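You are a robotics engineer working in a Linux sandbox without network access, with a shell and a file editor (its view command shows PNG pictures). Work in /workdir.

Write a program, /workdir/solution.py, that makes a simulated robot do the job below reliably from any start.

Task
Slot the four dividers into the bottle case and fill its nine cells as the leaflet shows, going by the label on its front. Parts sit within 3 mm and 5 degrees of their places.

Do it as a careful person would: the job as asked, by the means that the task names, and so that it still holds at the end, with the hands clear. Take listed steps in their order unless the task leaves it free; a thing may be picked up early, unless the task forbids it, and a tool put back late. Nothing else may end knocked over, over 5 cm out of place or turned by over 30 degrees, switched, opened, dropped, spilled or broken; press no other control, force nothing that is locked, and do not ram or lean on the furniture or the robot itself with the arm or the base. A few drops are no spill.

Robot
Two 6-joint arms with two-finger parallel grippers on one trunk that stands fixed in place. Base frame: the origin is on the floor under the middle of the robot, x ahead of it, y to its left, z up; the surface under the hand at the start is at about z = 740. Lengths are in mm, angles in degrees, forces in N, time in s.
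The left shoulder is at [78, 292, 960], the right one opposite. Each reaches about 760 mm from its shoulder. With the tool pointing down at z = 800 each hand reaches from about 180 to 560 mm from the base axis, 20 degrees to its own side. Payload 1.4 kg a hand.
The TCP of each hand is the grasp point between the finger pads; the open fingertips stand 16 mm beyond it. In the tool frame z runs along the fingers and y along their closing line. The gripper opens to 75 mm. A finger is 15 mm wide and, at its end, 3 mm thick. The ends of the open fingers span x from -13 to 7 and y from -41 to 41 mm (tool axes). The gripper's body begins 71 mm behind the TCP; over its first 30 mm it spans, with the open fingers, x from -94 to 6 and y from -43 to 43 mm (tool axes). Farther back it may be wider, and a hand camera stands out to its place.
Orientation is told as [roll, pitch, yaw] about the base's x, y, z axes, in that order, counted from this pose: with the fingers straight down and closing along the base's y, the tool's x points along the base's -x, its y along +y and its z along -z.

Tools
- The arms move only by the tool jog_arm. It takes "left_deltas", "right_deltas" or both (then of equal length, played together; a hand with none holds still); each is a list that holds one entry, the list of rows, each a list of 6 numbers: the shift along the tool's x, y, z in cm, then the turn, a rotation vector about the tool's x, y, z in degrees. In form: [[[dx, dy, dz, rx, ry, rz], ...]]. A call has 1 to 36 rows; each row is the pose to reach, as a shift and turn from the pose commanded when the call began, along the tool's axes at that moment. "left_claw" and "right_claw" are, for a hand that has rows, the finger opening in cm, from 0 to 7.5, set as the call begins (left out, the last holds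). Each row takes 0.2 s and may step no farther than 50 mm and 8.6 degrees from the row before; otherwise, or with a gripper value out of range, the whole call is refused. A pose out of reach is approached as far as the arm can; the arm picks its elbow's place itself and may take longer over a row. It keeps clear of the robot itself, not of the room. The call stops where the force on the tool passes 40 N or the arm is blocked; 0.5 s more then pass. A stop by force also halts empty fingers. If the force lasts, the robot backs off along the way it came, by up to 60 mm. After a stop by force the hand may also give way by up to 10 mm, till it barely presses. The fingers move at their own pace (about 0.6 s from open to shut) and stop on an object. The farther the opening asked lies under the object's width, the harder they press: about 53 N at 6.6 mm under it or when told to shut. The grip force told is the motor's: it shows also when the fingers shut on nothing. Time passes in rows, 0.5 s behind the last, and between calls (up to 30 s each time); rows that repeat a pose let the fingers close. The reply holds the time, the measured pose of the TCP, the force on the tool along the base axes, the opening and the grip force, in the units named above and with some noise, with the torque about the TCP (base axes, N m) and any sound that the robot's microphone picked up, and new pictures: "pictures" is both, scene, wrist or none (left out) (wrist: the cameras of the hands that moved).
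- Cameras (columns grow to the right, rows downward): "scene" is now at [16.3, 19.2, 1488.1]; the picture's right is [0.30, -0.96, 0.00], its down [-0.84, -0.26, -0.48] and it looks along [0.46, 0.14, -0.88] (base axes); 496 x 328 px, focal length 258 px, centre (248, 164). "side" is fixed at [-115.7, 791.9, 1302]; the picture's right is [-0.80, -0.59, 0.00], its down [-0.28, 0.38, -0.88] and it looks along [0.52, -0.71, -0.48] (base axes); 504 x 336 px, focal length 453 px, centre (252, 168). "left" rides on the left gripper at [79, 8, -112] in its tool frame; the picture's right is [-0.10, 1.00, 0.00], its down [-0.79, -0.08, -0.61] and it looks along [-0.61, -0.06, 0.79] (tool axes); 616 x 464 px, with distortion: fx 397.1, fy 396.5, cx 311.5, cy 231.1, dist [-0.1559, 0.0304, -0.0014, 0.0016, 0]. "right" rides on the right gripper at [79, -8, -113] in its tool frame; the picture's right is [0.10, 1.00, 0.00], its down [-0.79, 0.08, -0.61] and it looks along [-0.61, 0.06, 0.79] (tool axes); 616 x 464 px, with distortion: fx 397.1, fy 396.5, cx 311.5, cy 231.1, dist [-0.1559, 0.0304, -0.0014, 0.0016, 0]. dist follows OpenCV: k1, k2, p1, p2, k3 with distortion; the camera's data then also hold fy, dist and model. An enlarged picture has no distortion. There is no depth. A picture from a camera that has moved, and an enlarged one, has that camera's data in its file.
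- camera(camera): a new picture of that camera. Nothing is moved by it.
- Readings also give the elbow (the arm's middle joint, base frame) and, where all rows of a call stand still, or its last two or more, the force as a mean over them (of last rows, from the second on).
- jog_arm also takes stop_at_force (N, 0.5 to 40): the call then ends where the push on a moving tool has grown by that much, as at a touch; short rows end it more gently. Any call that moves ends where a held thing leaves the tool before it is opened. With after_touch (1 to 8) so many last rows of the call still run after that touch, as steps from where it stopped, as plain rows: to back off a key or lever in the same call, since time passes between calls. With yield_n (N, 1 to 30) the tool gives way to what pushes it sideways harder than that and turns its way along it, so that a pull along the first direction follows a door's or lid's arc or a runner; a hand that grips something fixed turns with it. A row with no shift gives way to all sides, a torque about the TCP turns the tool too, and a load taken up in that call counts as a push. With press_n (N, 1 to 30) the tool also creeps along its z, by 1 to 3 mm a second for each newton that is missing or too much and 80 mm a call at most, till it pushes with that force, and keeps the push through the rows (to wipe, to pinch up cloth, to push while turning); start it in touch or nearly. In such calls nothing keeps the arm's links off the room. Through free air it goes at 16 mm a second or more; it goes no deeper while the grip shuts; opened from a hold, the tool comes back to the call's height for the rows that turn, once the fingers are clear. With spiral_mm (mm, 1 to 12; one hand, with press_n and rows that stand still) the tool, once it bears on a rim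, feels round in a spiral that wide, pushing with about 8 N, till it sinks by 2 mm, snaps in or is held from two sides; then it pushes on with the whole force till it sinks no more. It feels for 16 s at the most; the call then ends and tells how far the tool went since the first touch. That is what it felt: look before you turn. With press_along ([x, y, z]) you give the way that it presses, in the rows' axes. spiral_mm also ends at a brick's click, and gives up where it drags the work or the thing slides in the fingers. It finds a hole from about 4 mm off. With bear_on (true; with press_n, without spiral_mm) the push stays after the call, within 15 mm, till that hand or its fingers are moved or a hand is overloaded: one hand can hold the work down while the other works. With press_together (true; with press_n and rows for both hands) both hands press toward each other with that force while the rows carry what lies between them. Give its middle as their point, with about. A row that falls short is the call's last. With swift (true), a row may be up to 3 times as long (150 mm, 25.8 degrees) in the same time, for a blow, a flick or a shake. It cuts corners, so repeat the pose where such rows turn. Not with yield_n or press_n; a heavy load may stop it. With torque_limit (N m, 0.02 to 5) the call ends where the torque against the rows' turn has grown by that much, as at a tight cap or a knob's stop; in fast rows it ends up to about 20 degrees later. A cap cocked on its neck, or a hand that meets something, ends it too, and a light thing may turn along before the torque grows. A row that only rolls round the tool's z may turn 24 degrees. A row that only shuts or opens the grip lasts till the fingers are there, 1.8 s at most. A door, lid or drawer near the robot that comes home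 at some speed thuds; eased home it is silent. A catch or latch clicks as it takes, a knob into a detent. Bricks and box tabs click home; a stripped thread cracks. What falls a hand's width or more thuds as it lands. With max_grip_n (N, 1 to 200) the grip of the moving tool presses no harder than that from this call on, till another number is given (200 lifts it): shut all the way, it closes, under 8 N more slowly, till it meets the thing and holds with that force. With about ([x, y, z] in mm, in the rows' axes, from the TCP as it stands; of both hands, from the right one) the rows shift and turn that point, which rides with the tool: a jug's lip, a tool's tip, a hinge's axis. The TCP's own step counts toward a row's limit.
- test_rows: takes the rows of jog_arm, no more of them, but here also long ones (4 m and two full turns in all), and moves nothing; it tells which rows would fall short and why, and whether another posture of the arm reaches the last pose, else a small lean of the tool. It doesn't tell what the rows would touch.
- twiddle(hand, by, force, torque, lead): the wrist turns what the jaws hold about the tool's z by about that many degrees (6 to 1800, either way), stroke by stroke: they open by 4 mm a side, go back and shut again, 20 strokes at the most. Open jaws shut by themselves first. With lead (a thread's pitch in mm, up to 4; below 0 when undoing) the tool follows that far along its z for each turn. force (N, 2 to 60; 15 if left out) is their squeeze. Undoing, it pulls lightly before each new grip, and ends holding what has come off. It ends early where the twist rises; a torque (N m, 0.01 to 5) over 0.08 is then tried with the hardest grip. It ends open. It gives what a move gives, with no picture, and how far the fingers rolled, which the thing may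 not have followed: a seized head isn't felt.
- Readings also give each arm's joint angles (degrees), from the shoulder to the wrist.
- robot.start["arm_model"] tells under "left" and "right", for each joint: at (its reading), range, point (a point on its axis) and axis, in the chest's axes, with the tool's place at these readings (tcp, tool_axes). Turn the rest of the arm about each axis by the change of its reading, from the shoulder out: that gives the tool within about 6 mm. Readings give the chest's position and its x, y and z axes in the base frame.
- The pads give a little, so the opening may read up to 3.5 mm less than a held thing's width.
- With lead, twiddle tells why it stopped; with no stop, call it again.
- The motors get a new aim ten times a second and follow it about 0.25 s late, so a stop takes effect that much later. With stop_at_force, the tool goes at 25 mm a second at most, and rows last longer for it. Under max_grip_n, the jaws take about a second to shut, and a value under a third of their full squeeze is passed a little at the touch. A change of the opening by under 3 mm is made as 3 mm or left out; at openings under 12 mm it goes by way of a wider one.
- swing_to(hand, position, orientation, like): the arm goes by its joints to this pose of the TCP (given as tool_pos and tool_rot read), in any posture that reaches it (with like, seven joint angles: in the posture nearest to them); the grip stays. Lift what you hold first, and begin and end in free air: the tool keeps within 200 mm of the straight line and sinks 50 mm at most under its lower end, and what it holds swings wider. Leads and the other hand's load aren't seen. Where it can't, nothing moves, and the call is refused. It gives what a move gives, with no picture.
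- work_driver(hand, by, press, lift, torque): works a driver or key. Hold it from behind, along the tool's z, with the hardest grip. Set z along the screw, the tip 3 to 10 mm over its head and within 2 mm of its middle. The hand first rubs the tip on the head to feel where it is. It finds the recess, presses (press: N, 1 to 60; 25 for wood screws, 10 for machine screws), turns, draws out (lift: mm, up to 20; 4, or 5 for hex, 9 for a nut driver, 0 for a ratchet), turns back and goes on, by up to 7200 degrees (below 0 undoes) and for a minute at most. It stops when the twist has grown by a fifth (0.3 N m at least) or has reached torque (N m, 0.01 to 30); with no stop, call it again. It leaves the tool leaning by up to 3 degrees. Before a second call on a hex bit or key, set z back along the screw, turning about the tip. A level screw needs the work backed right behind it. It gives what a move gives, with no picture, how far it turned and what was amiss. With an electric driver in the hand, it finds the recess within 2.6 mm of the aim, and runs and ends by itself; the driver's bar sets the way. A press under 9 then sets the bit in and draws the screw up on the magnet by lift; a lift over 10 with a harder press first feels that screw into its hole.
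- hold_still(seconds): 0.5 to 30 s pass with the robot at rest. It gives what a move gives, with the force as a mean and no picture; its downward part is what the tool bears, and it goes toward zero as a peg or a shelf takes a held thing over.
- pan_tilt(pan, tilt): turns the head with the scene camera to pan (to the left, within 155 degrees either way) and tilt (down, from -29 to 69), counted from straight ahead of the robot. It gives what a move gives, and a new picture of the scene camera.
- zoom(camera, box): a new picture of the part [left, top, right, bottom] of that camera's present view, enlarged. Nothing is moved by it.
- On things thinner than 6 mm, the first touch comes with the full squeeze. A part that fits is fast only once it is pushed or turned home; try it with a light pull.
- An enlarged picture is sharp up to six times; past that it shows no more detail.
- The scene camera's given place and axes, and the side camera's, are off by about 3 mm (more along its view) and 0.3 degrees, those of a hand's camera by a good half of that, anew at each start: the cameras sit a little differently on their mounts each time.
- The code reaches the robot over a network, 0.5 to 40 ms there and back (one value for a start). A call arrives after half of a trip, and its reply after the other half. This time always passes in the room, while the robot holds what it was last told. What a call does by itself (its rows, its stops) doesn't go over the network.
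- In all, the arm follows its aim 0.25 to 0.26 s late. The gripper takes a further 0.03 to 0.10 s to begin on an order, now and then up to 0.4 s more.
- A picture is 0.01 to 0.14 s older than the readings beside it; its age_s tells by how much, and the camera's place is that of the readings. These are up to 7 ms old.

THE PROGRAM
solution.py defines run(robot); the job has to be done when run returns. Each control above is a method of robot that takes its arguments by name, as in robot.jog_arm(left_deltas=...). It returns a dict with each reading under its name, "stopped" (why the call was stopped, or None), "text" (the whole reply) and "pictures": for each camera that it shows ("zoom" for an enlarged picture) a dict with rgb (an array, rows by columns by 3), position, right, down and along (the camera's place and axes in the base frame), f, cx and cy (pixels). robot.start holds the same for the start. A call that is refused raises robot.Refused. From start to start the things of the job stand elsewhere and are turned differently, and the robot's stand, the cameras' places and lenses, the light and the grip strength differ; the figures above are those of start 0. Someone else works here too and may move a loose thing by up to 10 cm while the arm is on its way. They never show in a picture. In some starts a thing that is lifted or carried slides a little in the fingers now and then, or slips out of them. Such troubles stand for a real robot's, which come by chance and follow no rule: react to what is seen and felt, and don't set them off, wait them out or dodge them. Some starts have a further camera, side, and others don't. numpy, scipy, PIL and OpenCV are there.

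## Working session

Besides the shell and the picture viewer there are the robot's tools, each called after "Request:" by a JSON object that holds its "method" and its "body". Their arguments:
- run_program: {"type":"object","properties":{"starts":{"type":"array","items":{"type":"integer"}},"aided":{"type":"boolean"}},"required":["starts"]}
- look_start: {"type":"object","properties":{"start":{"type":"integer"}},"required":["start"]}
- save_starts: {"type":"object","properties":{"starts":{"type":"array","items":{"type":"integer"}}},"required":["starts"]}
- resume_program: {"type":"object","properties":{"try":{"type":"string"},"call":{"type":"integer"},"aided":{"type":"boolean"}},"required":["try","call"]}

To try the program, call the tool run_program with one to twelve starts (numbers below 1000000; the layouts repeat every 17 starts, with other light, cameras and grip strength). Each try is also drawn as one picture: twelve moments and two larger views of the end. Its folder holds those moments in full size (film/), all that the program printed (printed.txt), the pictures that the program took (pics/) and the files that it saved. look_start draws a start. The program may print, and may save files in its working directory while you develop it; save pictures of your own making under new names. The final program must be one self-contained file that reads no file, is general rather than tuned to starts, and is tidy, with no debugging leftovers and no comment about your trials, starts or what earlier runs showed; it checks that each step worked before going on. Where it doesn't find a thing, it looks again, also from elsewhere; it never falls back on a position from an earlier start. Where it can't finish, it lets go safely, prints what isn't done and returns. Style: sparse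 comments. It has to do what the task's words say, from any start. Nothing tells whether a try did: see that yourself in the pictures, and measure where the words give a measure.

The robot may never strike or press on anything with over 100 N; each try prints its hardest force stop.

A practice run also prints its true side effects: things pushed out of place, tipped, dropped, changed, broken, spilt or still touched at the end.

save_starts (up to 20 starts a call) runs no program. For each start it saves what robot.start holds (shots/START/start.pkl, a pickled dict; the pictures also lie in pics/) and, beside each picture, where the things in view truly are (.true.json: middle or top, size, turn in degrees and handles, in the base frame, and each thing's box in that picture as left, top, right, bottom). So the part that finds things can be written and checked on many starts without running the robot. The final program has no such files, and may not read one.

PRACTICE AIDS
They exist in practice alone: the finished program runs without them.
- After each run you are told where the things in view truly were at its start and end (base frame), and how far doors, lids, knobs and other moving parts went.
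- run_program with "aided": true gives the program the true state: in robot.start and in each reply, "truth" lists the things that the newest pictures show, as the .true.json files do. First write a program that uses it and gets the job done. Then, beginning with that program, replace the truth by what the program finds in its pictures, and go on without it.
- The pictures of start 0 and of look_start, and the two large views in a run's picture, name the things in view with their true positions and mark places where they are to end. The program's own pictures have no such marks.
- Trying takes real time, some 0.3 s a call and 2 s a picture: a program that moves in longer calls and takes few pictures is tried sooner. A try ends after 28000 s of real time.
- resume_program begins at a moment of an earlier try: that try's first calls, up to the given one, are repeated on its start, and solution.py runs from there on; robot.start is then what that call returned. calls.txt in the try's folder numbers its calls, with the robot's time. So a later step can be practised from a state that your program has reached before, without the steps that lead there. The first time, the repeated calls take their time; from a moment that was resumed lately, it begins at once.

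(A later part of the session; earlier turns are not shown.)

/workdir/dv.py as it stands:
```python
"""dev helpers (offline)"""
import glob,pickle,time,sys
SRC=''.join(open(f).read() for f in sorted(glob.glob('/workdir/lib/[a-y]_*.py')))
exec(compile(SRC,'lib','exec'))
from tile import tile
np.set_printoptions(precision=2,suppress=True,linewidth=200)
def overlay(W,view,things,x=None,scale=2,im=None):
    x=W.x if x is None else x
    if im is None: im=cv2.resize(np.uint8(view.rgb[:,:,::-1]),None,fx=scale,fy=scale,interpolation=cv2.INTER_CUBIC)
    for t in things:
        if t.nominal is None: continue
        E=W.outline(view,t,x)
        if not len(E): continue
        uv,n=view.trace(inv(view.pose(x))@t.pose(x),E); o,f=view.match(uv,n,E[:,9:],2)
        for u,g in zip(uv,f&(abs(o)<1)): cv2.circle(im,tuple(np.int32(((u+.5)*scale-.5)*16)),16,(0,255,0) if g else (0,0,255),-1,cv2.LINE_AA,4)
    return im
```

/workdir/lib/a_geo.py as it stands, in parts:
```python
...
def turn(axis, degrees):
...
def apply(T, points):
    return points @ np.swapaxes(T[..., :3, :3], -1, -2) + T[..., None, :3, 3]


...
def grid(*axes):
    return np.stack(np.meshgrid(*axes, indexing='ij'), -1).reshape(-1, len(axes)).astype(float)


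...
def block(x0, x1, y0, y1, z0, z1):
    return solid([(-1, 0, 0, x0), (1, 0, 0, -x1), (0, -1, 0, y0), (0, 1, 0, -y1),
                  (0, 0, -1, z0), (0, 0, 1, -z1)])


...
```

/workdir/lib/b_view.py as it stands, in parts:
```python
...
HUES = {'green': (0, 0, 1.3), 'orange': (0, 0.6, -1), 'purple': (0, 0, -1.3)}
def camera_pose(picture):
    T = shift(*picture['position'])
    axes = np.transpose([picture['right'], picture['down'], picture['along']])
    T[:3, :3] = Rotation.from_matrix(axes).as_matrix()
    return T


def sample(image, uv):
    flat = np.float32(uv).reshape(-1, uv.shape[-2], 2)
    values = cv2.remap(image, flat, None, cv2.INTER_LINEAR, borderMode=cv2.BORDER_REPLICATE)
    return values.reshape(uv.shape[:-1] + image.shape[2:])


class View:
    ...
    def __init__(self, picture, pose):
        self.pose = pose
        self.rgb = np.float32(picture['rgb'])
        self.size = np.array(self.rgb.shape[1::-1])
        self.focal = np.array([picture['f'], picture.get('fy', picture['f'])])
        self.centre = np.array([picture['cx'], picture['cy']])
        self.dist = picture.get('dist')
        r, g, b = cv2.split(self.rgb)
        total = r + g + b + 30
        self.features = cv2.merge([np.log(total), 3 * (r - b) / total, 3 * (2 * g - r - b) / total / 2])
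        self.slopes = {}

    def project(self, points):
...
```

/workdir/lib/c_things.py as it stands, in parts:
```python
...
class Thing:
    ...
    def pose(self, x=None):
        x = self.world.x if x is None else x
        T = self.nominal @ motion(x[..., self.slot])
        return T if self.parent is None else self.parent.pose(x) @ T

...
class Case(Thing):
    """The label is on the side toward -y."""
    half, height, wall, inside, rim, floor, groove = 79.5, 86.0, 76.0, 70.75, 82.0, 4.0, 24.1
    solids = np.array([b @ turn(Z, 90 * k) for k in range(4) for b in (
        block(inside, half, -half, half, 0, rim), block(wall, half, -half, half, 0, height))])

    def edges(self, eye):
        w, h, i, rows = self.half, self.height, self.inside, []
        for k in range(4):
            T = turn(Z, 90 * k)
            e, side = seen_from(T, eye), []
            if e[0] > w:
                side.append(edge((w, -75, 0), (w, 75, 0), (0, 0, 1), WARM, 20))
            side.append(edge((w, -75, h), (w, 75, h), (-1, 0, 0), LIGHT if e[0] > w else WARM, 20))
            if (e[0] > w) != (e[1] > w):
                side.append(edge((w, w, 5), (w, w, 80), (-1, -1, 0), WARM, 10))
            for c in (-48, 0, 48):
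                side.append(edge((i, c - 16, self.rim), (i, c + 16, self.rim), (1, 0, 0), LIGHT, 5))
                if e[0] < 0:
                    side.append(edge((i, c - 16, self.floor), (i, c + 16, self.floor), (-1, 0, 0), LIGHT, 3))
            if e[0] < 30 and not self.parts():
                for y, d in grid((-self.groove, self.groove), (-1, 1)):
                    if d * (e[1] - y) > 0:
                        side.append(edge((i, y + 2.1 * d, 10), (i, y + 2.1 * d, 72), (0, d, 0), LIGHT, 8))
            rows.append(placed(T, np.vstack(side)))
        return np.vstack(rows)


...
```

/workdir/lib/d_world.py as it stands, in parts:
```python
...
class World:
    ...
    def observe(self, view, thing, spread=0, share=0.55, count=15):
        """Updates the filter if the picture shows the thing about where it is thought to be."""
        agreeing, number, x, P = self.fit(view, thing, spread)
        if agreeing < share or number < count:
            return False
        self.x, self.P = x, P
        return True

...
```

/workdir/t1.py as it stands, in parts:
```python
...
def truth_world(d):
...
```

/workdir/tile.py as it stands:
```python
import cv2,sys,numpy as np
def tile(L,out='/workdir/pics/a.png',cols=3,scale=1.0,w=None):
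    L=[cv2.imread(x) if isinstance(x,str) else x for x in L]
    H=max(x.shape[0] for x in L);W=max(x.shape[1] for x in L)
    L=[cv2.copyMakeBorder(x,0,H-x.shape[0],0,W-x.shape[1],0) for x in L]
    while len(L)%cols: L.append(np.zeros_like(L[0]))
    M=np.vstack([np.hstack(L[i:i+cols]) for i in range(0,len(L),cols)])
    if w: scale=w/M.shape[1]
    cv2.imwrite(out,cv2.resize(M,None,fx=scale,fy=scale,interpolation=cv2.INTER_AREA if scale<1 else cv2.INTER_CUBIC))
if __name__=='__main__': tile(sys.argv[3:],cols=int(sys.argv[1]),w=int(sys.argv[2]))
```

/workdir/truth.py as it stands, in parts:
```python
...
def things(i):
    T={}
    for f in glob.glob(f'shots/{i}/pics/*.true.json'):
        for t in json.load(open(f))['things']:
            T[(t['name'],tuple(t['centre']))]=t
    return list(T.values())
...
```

View /workdir/pics/a.png

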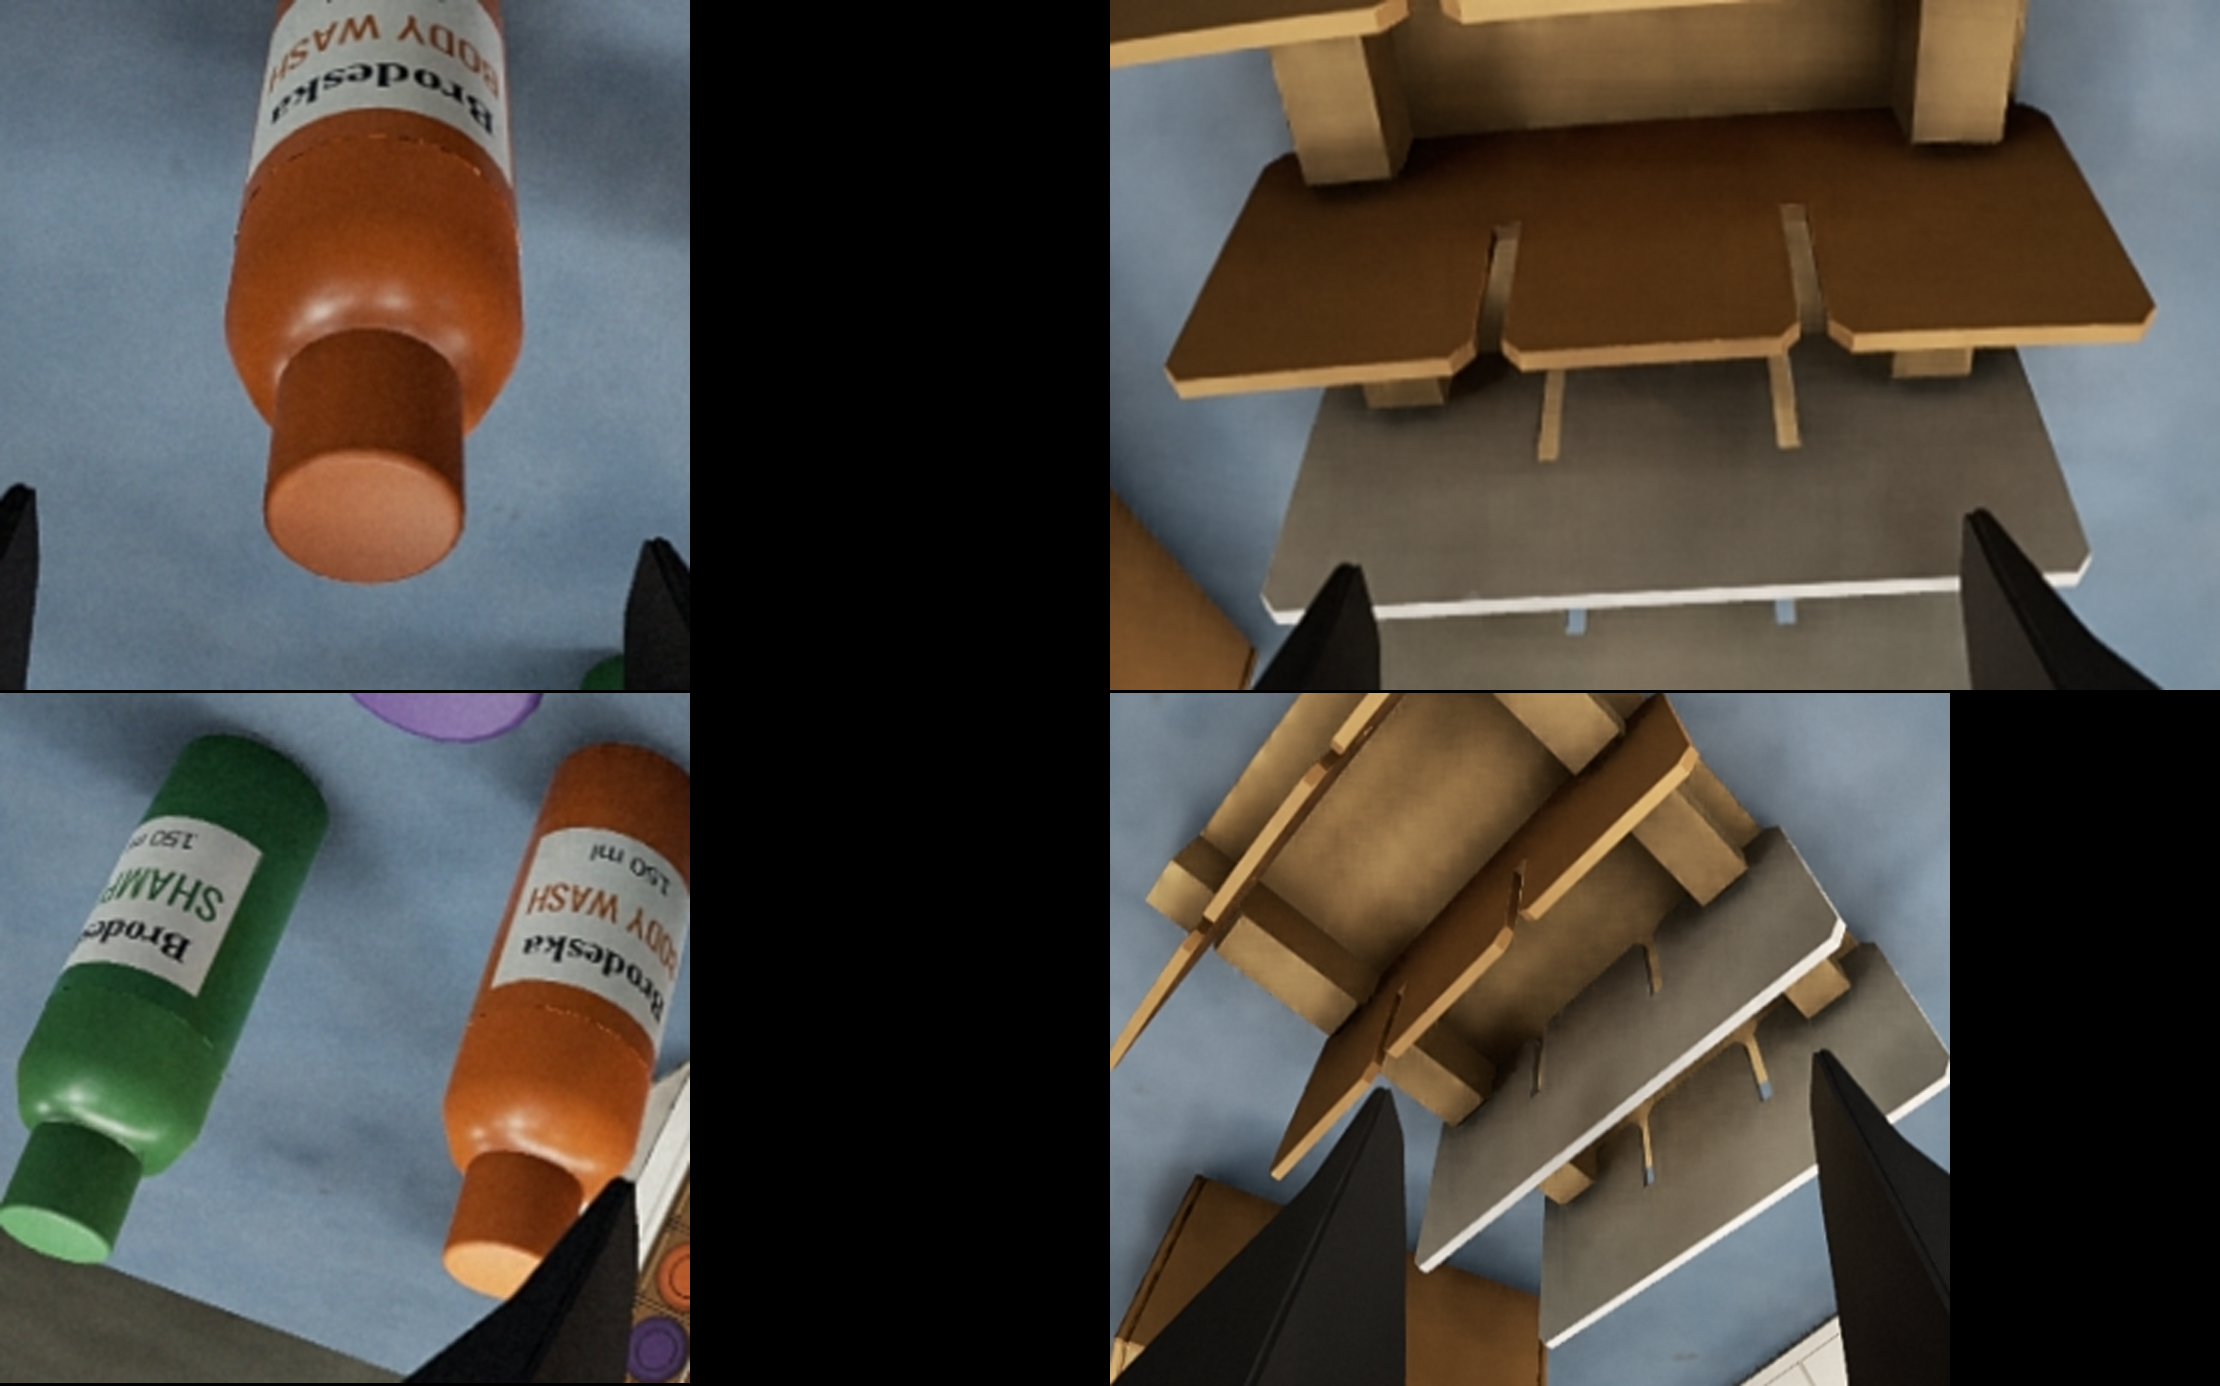

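```bash
cd /workdir && python3 - <<'E'
s=open('lib/c_things.py').read()
s=s.replace("""    solids = np.array([b @ turn(Z, 90 * k) for k in range(4) for b in (
        block(inside, half, -half, half, 0, rim), block(wall, half, -half, half, 0, height))])
""","""    sides = turn(Z, np.arange(4) * 90)
    solids = np.vstack([block(inside, half, -half, half, 0, rim) @ sides,
                        block(wall, half, -half, half, 0, height) @ sides])
""").replace("""        for k in range(4):
            T = turn(Z, 90 * k)
            e, side""","""        for T in self.sides:
            e, side""")
open('lib/c_things.py','w').write(s)
E
rm -f pics/a.png; export OMP_NUM_THREADS=1; python3 t1.py 0 5 10
```

```text
0 3 ['0.99/244'] [-0.74  0.71  1.16 -0.29  0.12 -0.05] 0.04s
0 2 ['0.66/57', '0.76/65', '0.77/66', '0.83/71', '0.72/62', '0.95/82', '0.83/71', '0.95/80', '0.86/74'] [ 2.46 -0.07  2.44 -0.35 -0.11 -0.15] 0.01s
0 4 ['0.92/264'] [ 2.15 -0.17  2.93 -0.36 -0.07 -0.14] 0.02s
0 1 ['0.91/226', '0.70/60', '0.72/62', '0.71/61', '0.81/70', '0.70/60', '0.90/77', '0.74/64', '0.95/80', '0.85/73', '0.87/248'] [ 2.26 -0.39  2.89 -0.38 -0.08 -0.14] 0.02s
5 3 ['0.95/233'] [ 0.1  -1.5  -2.95  0.12 -0.04 -0.03] 0.03s
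5 2 ['0.87/75', '0.72/62', '0.73/63', '0.85/60', '0.85/73', '0.85/71', '0.77/66', '0.80/69', '1.00/86'] [ 1.71 -2.42 -3.09  0.03 -0.17 -0.07] 0.01s
5 4 ['0.93/260'] [ 1.47 -2.6  -2.44  0.01 -0.12 -0.09] 0.02s
5 1 ['0.87/212', '0.86/74', '0.73/63', '0.70/60', '0.89/63', '0.84/72', '0.80/55', '0.72/62', '0.83/71', '0.95/82', '0.96/268'] [ 1.74 -2.79 -2.55 -0.02 -0.15 -0.09] 0.02s
10 3 ['0.96/218'] [ 1.16 -1.33 -8.77 -0.3  -0.09 -0.09] 0.03s
10 2 ['0.86/74', '0.85/73', '0.71/60', '0.83/71', '0.86/60', '0.79/68', '0.86/65', '0.95/82', '0.87/75'] [ 2.37 -2.59 -7.94 -0.39 -0.23 -0.03] 0.01s
10 4 ['0.94/274'] [ 1.7  -2.3  -7.27 -0.37 -0.18 -0.06] 0.02s
10 1 ['0.90/205', '0.86/74', '0.76/65', '0.65/55', '0.80/69', '0.84/59', '0.85/73', '0.86/65', '0.94/81', '0.86/74', '0.94/274'] [ 2.02 -2.38 -7.24 -0.39 -0.2  -0.05] 0.02s
```

View /workdir/pics/a.png

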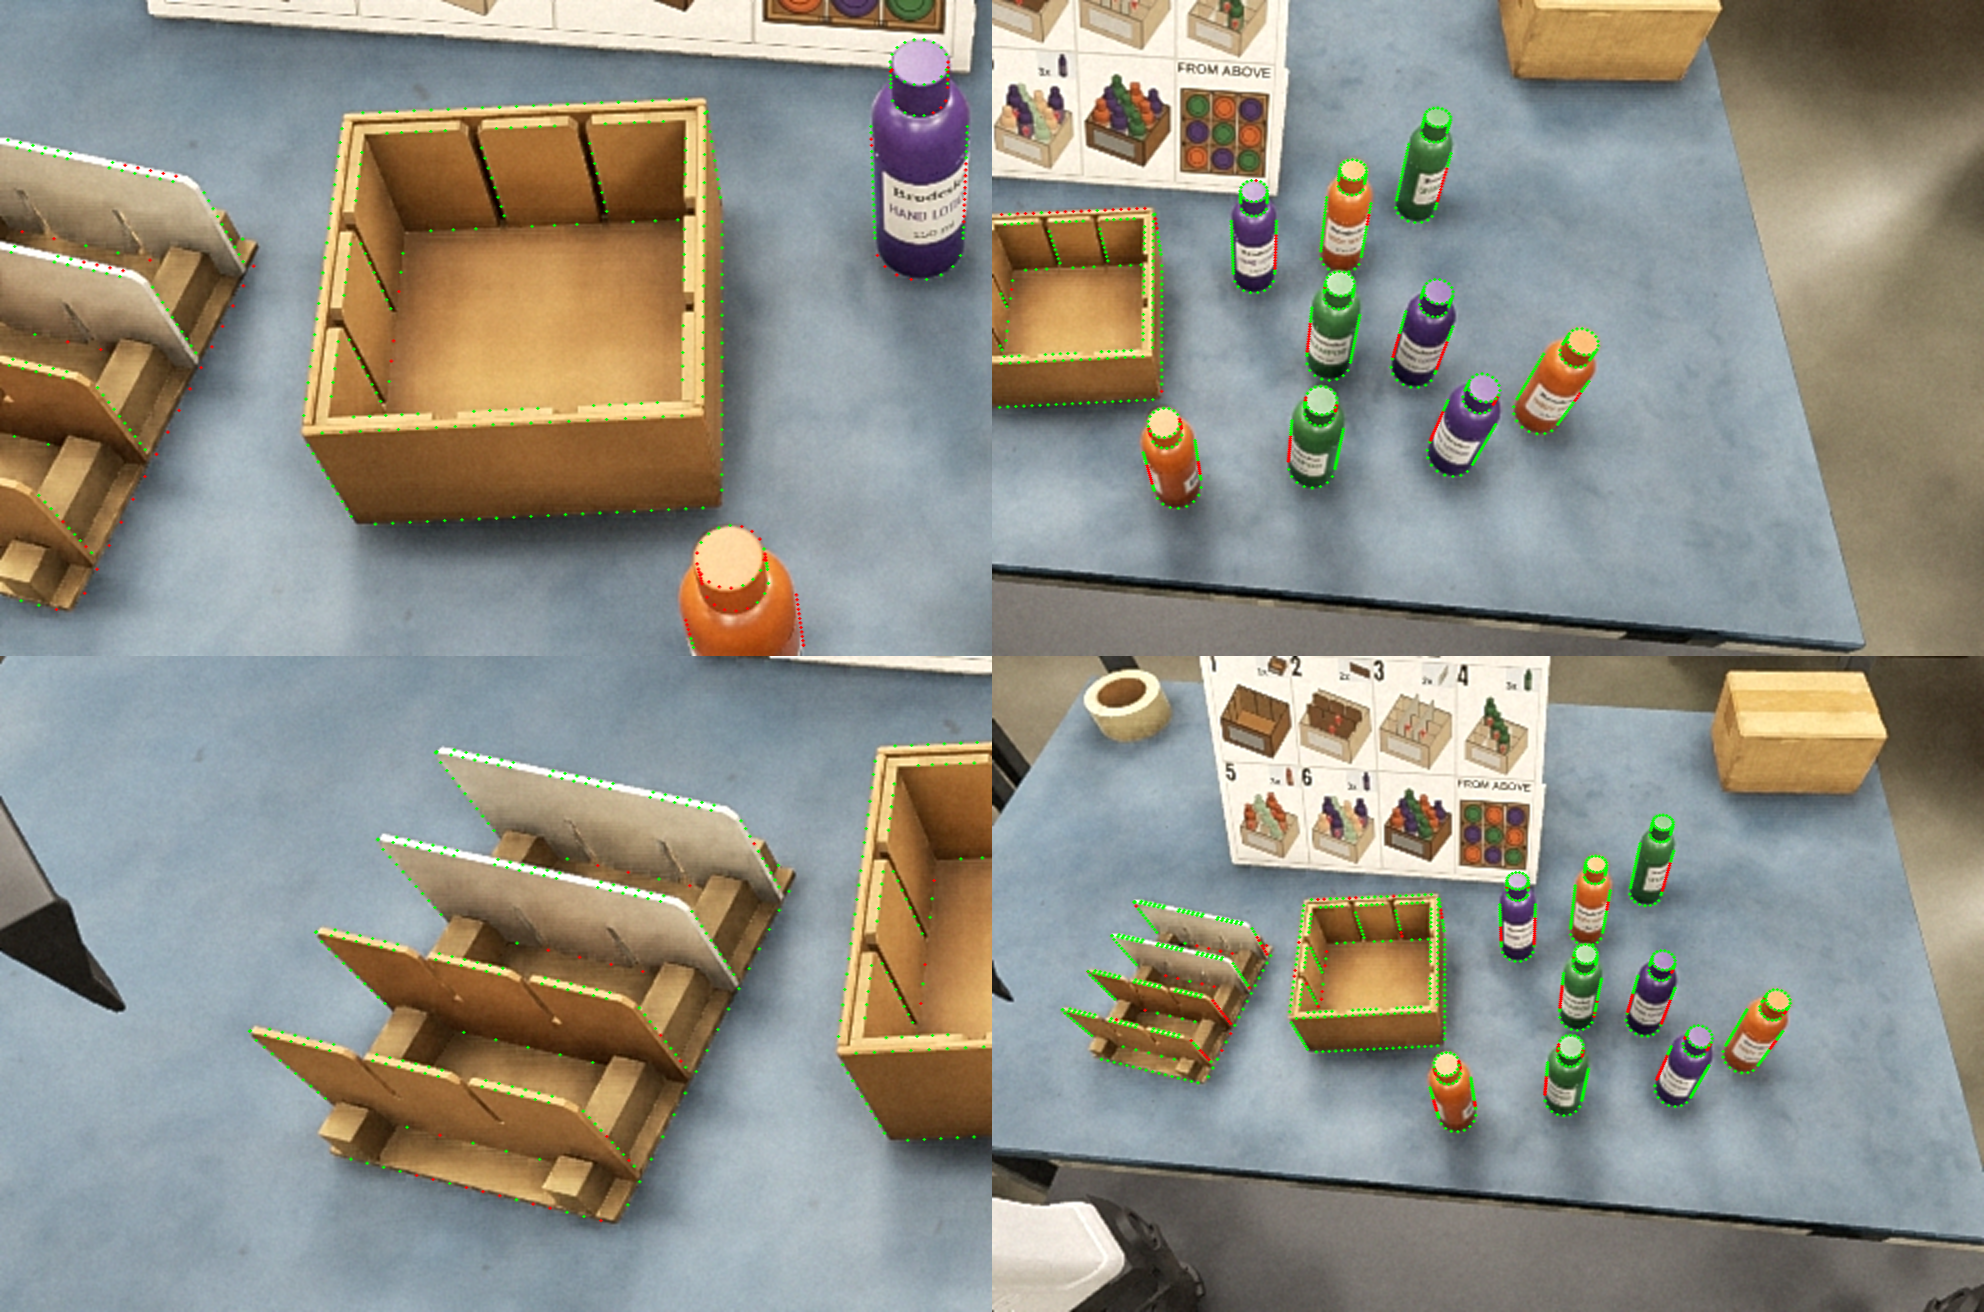

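```bash
cd /workdir && cat > t2.py <<'E'
from dv import *
D=pickle.load(open('survey.pkl','rb'))
for p in D[0]['views']: print({k:v for k,v in p.items() if k!='rgb'})
for i in (0,3,7,11):
  V=D[i]['views']; out=[]
  for a,b in((0,3),(1,3),(1,4),(2,3),(0,2)):
    A,B=V[a],V[b]; K=lambda p:np.array([[p['f'],0,p['cx']],[0,p['f'],p['cy']],[0,0,1]])
    H=K(A)@camera_pose(A)[:3,:3].T@camera_pose(B)[:3,:3]@inv(K(B)); s=B['f']/A['f']
    g=lambda p:np.float32(p['rgb']).mean(2)
    w=cv2.warpPerspective(g(A),H,(496,328),flags=cv2.INTER_CUBIC|cv2.WARP_INVERSE_MAP); m=cv2.erode(cv2.warpPerspective(np.ones((328,496),np.uint8),H,(496,328),flags=cv2.WARP_INVERSE_MAP),np.ones((15,15)))
    M=cv2.findTransformECC(cv2.GaussianBlur(g(B),(0,0),s*.6),w,np.eye(2,3,dtype=np.float32),cv2.MOTION_TRANSLATION,(3,50,1e-5),m,1)[1]
    out.append('%.2f: %s exp %.2f'%(s,M[:,2],-.5*s+.5))
  print(out)
E
python3 t2.py
```

```text
{'position': array([  22.6,    6. , 1491.9]), 'right': array([ 0.09, -1.  ,  0.  ]), 'down': array([-0.84, -0.07, -0.53]), 'along': array([ 0.53,  0.05, -0.85]), 'f': 232.8, 'cx': 248.0, 'cy': 164.0, 'age_s': 0.042}
{'position': array([  22.6,    6. , 1491.9]), 'right': array([ 0.09, -1.  ,  0.  ]), 'down': array([-0.84, -0.07, -0.53]), 'along': array([ 0.53,  0.05, -0.85]), 'f': 347.3, 'cx': 263.0, 'cy': 154.6, 'age_s': 0.039}
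{'position': array([  22.6,    6. , 1491.9]), 'right': array([ 0.09, -1.  ,  0.  ]), 'down': array([-0.84, -0.07, -0.53]), 'along': array([ 0.53,  0.05, -0.85]), 'f': 439.1, 'cx': 131.2, 'cy': 148.8, 'age_s': 0.046}
{'position': array([  22.6,    6. , 1491.9]), 'right': array([ 0.09, -1.  ,  0.  ]), 'down': array([-0.84, -0.07, -0.53]), 'along': array([ 0.53,  0.05, -0.85]), 'f': 939.2, 'cx': 460.8, 'cy': 145.2, 'age_s': 0.019}
{'position': array([  22.6,    6. , 1491.9]), 'right': array([ 0.09, -1.  ,  0.  ]), 'down': array([-0.84, -0.07, -0.53]), 'along': array([ 0.53,  0.05, -0.85]), 'f': 899.4, 'cx': 715.5, 'cy': 130.2, 'age_s': 0.016}
['4.03: [-1.71 -1.64] exp -1.52', '2.70: [-1.01 -0.87] exp -0.85', '2.59: [-0.74 -0.9 ] exp -0.79', '2.14: [-0.66 -0.48] exp -0.57', '1.89: [-0.42 -0.44] exp -0.44']
['4.07: [-1.6  -1.61] exp -1.53', '2.43: [-0.63 -0.6 ] exp -0.72', '2.36: [-0.55 -0.8 ] exp -0.68', '1.94: [-0.35 -0.46] exp -0.47', '2.10: [-0.56 -0.54] exp -0.55']
['4.98: [-1.95 -1.88] exp -1.99', '2.89: [-1.05 -0.77] exp -0.94', '2.80: [-1.04 -0.92] exp -0.90', '2.29: [-0.55 -0.41] exp -0.64', '2.17: [-0.63 -0.54] exp -0.59']
['3.84: [-1.37 -1.49] exp -1.42', '2.59: [-0.79 -0.67] exp -0.79', '2.47: [-0.64 -0.73] exp -0.73', '2.05: [-0.44 -0.49] exp -0.52', '1.88: [-0.45 -0.41] exp -0.44']
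```

```bash
cd /workdir && python3 - <<'E'
s=open('lib/b_view.py').read()
s=s.replace("""        self.centre = np.array([picture['cx'], picture['cy']])
        self.dist = picture.get('dist')
""","""        self.dist = picture.get('dist')
        # The head camera counts from the corner of the first pixel, not from its middle.
        self.centre = np.array([picture['cx'], picture['cy']]) - (0.5 if self.dist is None else 0)
""")
open('lib/b_view.py','w').write(s)
E
cat > t3.py <<'E'
from t1 import *
from scipy.optimize import least_squares
for i in range(17):
    W,mk=truth_world(D[i]); v=mk(D[i]['views'][1])
    for t in W.things:
        if not isinstance(t,Divider): W.observe(v,t)
    C=inv(v.pose(W.x)); F=lambda t,P:sample(v.features,v.project(apply(C@t.pose(),np.array(P,float))))
    o='%2d table %s'%(i,np.median(v.features[100:250,50:450],(0,1)))
    o+=' case %s'%np.percentile(F(W.things[0],grid((-50,0,50),(-50,0,50),(43,)))[:,1],[0,100])
    for col in HUES:
        f=np.array([F(t,[[0,0,110],[0,0,137],[0,0,10]])@HUES[col] for t in W.things if t.colour==col]); o+=' %s %s'%(col[0],f.min(0))
    f=F(W.things[0],grid((-50,0,50),(-50,0,50),(43,)))@HUES['orange']
    print(o,'wood-as-orange %.2f'%f.max())
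    c=W.things[0]
    P=v.pose(W.x)
E
python3 t3.py
```

```text
 0 table [ 6.18 -0.12  0.02] case [0.46 1.1 ] g [0.35 0.23 0.05] o [0.31 0.19 0.08] p [ 0.59  0.19 -0.02] wood-as-orange 0.70
 1 table [ 6.06 -0.25 -0.  ] case [0.42 0.99] g [0.78 0.29 0.02] o [0.86 0.28 0.02] p [ 0.66  0.28 -0.02] wood-as-orange 0.63
 2 table [ 6.26 -0.2   0.01] case [0.32 1.21] g [0.7  0.22 0.02] o [0.92 0.21 0.56] p [ 0.6   0.22 -0.53] wood-as-orange 0.79
 3 table [ 6.09 -0.28 -0.01] case [0.54 0.8 ] g [0.55 0.28 0.02] o [0.26 0.25 0.02] p [0.68 0.34 0.01] wood-as-orange 0.51
 4 table [ 6.03 -0.15  0.02] case [0.6 1.4] g [0.79 0.34 0.03] o [1.14 0.33 0.06] p [ 0.62  0.3  -0.08] wood-as-orange 0.92
 5 table [ 5.95 -0.17 -0.01] case [0.73 1.41] g [ 0.74  0.39 -0.33] o [1.12 0.43 0.24] p [ 0.71  0.35 -0.01] wood-as-orange 1.00
 6 table [ 6.   -0.25  0.  ] case [0.44 1.22] g [ 0.74  0.32 -0.02] o [0.52 0.35 0.  ] p [ 0.66  0.41 -0.01] wood-as-orange 0.88
 7 table [ 5.86 -0.19  0.  ] case [0.5  1.19] g [ 0.75  0.4  -0.1 ] o [1.17 0.45 0.05] p [ 0.59  0.3  -0.  ] wood-as-orange 0.82
 8 table [ 6.03 -0.2  -0.  ] case [0.48 1.09] g [0.7  0.27 0.02] o [1.04 0.25 0.43] p [ 0.64  0.31 -0.07] wood-as-orange 0.68
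 9 table [ 5.85 -0.23 -0.01] case [0.45 1.06] g [0.7  0.29 0.04] o [1.09 0.33 0.56] p [0.71 0.35 0.  ] wood-as-orange 0.71
10 table [ 6.14 -0.09  0.01] case [0.4  1.19] g [0.72 0.21 0.05] o [1.07 0.26 0.13] p [ 0.63  0.24 -0.17] wood-as-orange 0.80
11 table [ 5.87 -0.36 -0.03] case [0.58 0.88] g [ 0.41  0.32 -0.01] o [ 1.01  0.42 -0.06] p [0.72 0.42 0.02] wood-as-orange 0.58
12 table [ 6.   -0.25 -0.02] case [0.37 1.14] g [ 0.66  0.29 -0.02] o [0.73 0.3  0.25] p [0.74 0.35 0.02] wood-as-orange 0.74
13 table [ 5.89 -0.28 -0.03] case [0.6  1.18] g [ 0.43  0.3  -0.04] o [ 0.35  0.36 -0.42] p [0.57 0.36 0.02] wood-as-orange 0.69
14 table [ 6.12 -0.21  0.01] case [0.57 0.88] g [0.75 0.31 0.05] o [0.28 0.28 0.09] p [ 0.6   0.3  -0.03] wood-as-orange 0.54
15 table [ 6.03 -0.28 -0.01] case [0.6  1.24] g [ 0.74  0.39 -0.01] o [ 1.12  0.38 -0.03] p [ 0.63  0.36 -0.51] wood-as-orange 0.81
16 table [ 6.17 -0.2   0.  ] case [0.62 1.14] g [0.42 0.3  0.03] o [0.28 0.18 0.16] p [ 0.43  0.31 -0.01] wood-as-orange 0.77
```

```bash
cd /workdir && cat > t3.py <<'E'
from t1 import *
import matplotlib; matplotlib.use('Agg')
E
python3 -c "import matplotlib; print(matplotlib.__version__)"; cat > t3.py <<'E'
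from t1 import *
im=np.full((500,1000,3),255,np.uint8)
for i in range(17):
    W,mk=truth_world(D[i]); v=mk(D[i]['views'][1])
    for t in W.things:
        if not isinstance(t,Divider): W.observe(v,t)
    C=inv(v.pose(W.x)); F=lambda t,P:sample(v.features,v.project(apply(C@t.pose(),np.array(P,float))))
    def dot(f,c):
        for a in f: cv2.circle(im,(int(400+a[1]*300),int(250-a[2]*350)),2,c,-1)
    dot(F(W.things[0],grid((-50,0,50),(-50,0,50),(43,))),(0,90,120)); dot(v.features[100:250:40,50:450:60].reshape(-1,3),(200,200,200))
    for col,c in zip(HUES,[(0,160,0),(0,0,255),(160,0,120)]):
        for t in W.things:
            if t.colour==col: dot(F(t,[[0,0,137],[0,0,115],[0,0,100],[0,0,85],[0,0,70]]),c)
for a in np.arange(-1,2.1,.5): cv2.putText(im,str(a),(int(400+a*300),490),0,.4,0)
for a in np.arange(-.6,.7,.2): cv2.putText(im,'%.1f'%a,(0,int(250-a*350)),0,.4,0)
cv2.line(im,(0,250),(999,250),0);cv2.line(im,(400,0),(400,499),0)
cv2.imwrite('pics/a.png',im)
E
python3 t3.py
```

```text
Traceback (most recent call last):
  File "<string>", line 1, in <module>
    import matplotlib; print(matplotlib.__version__)
    ^^^^^^^^^^^^^^^^^
ModuleNotFoundError: No module named 'matplotlib'
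```

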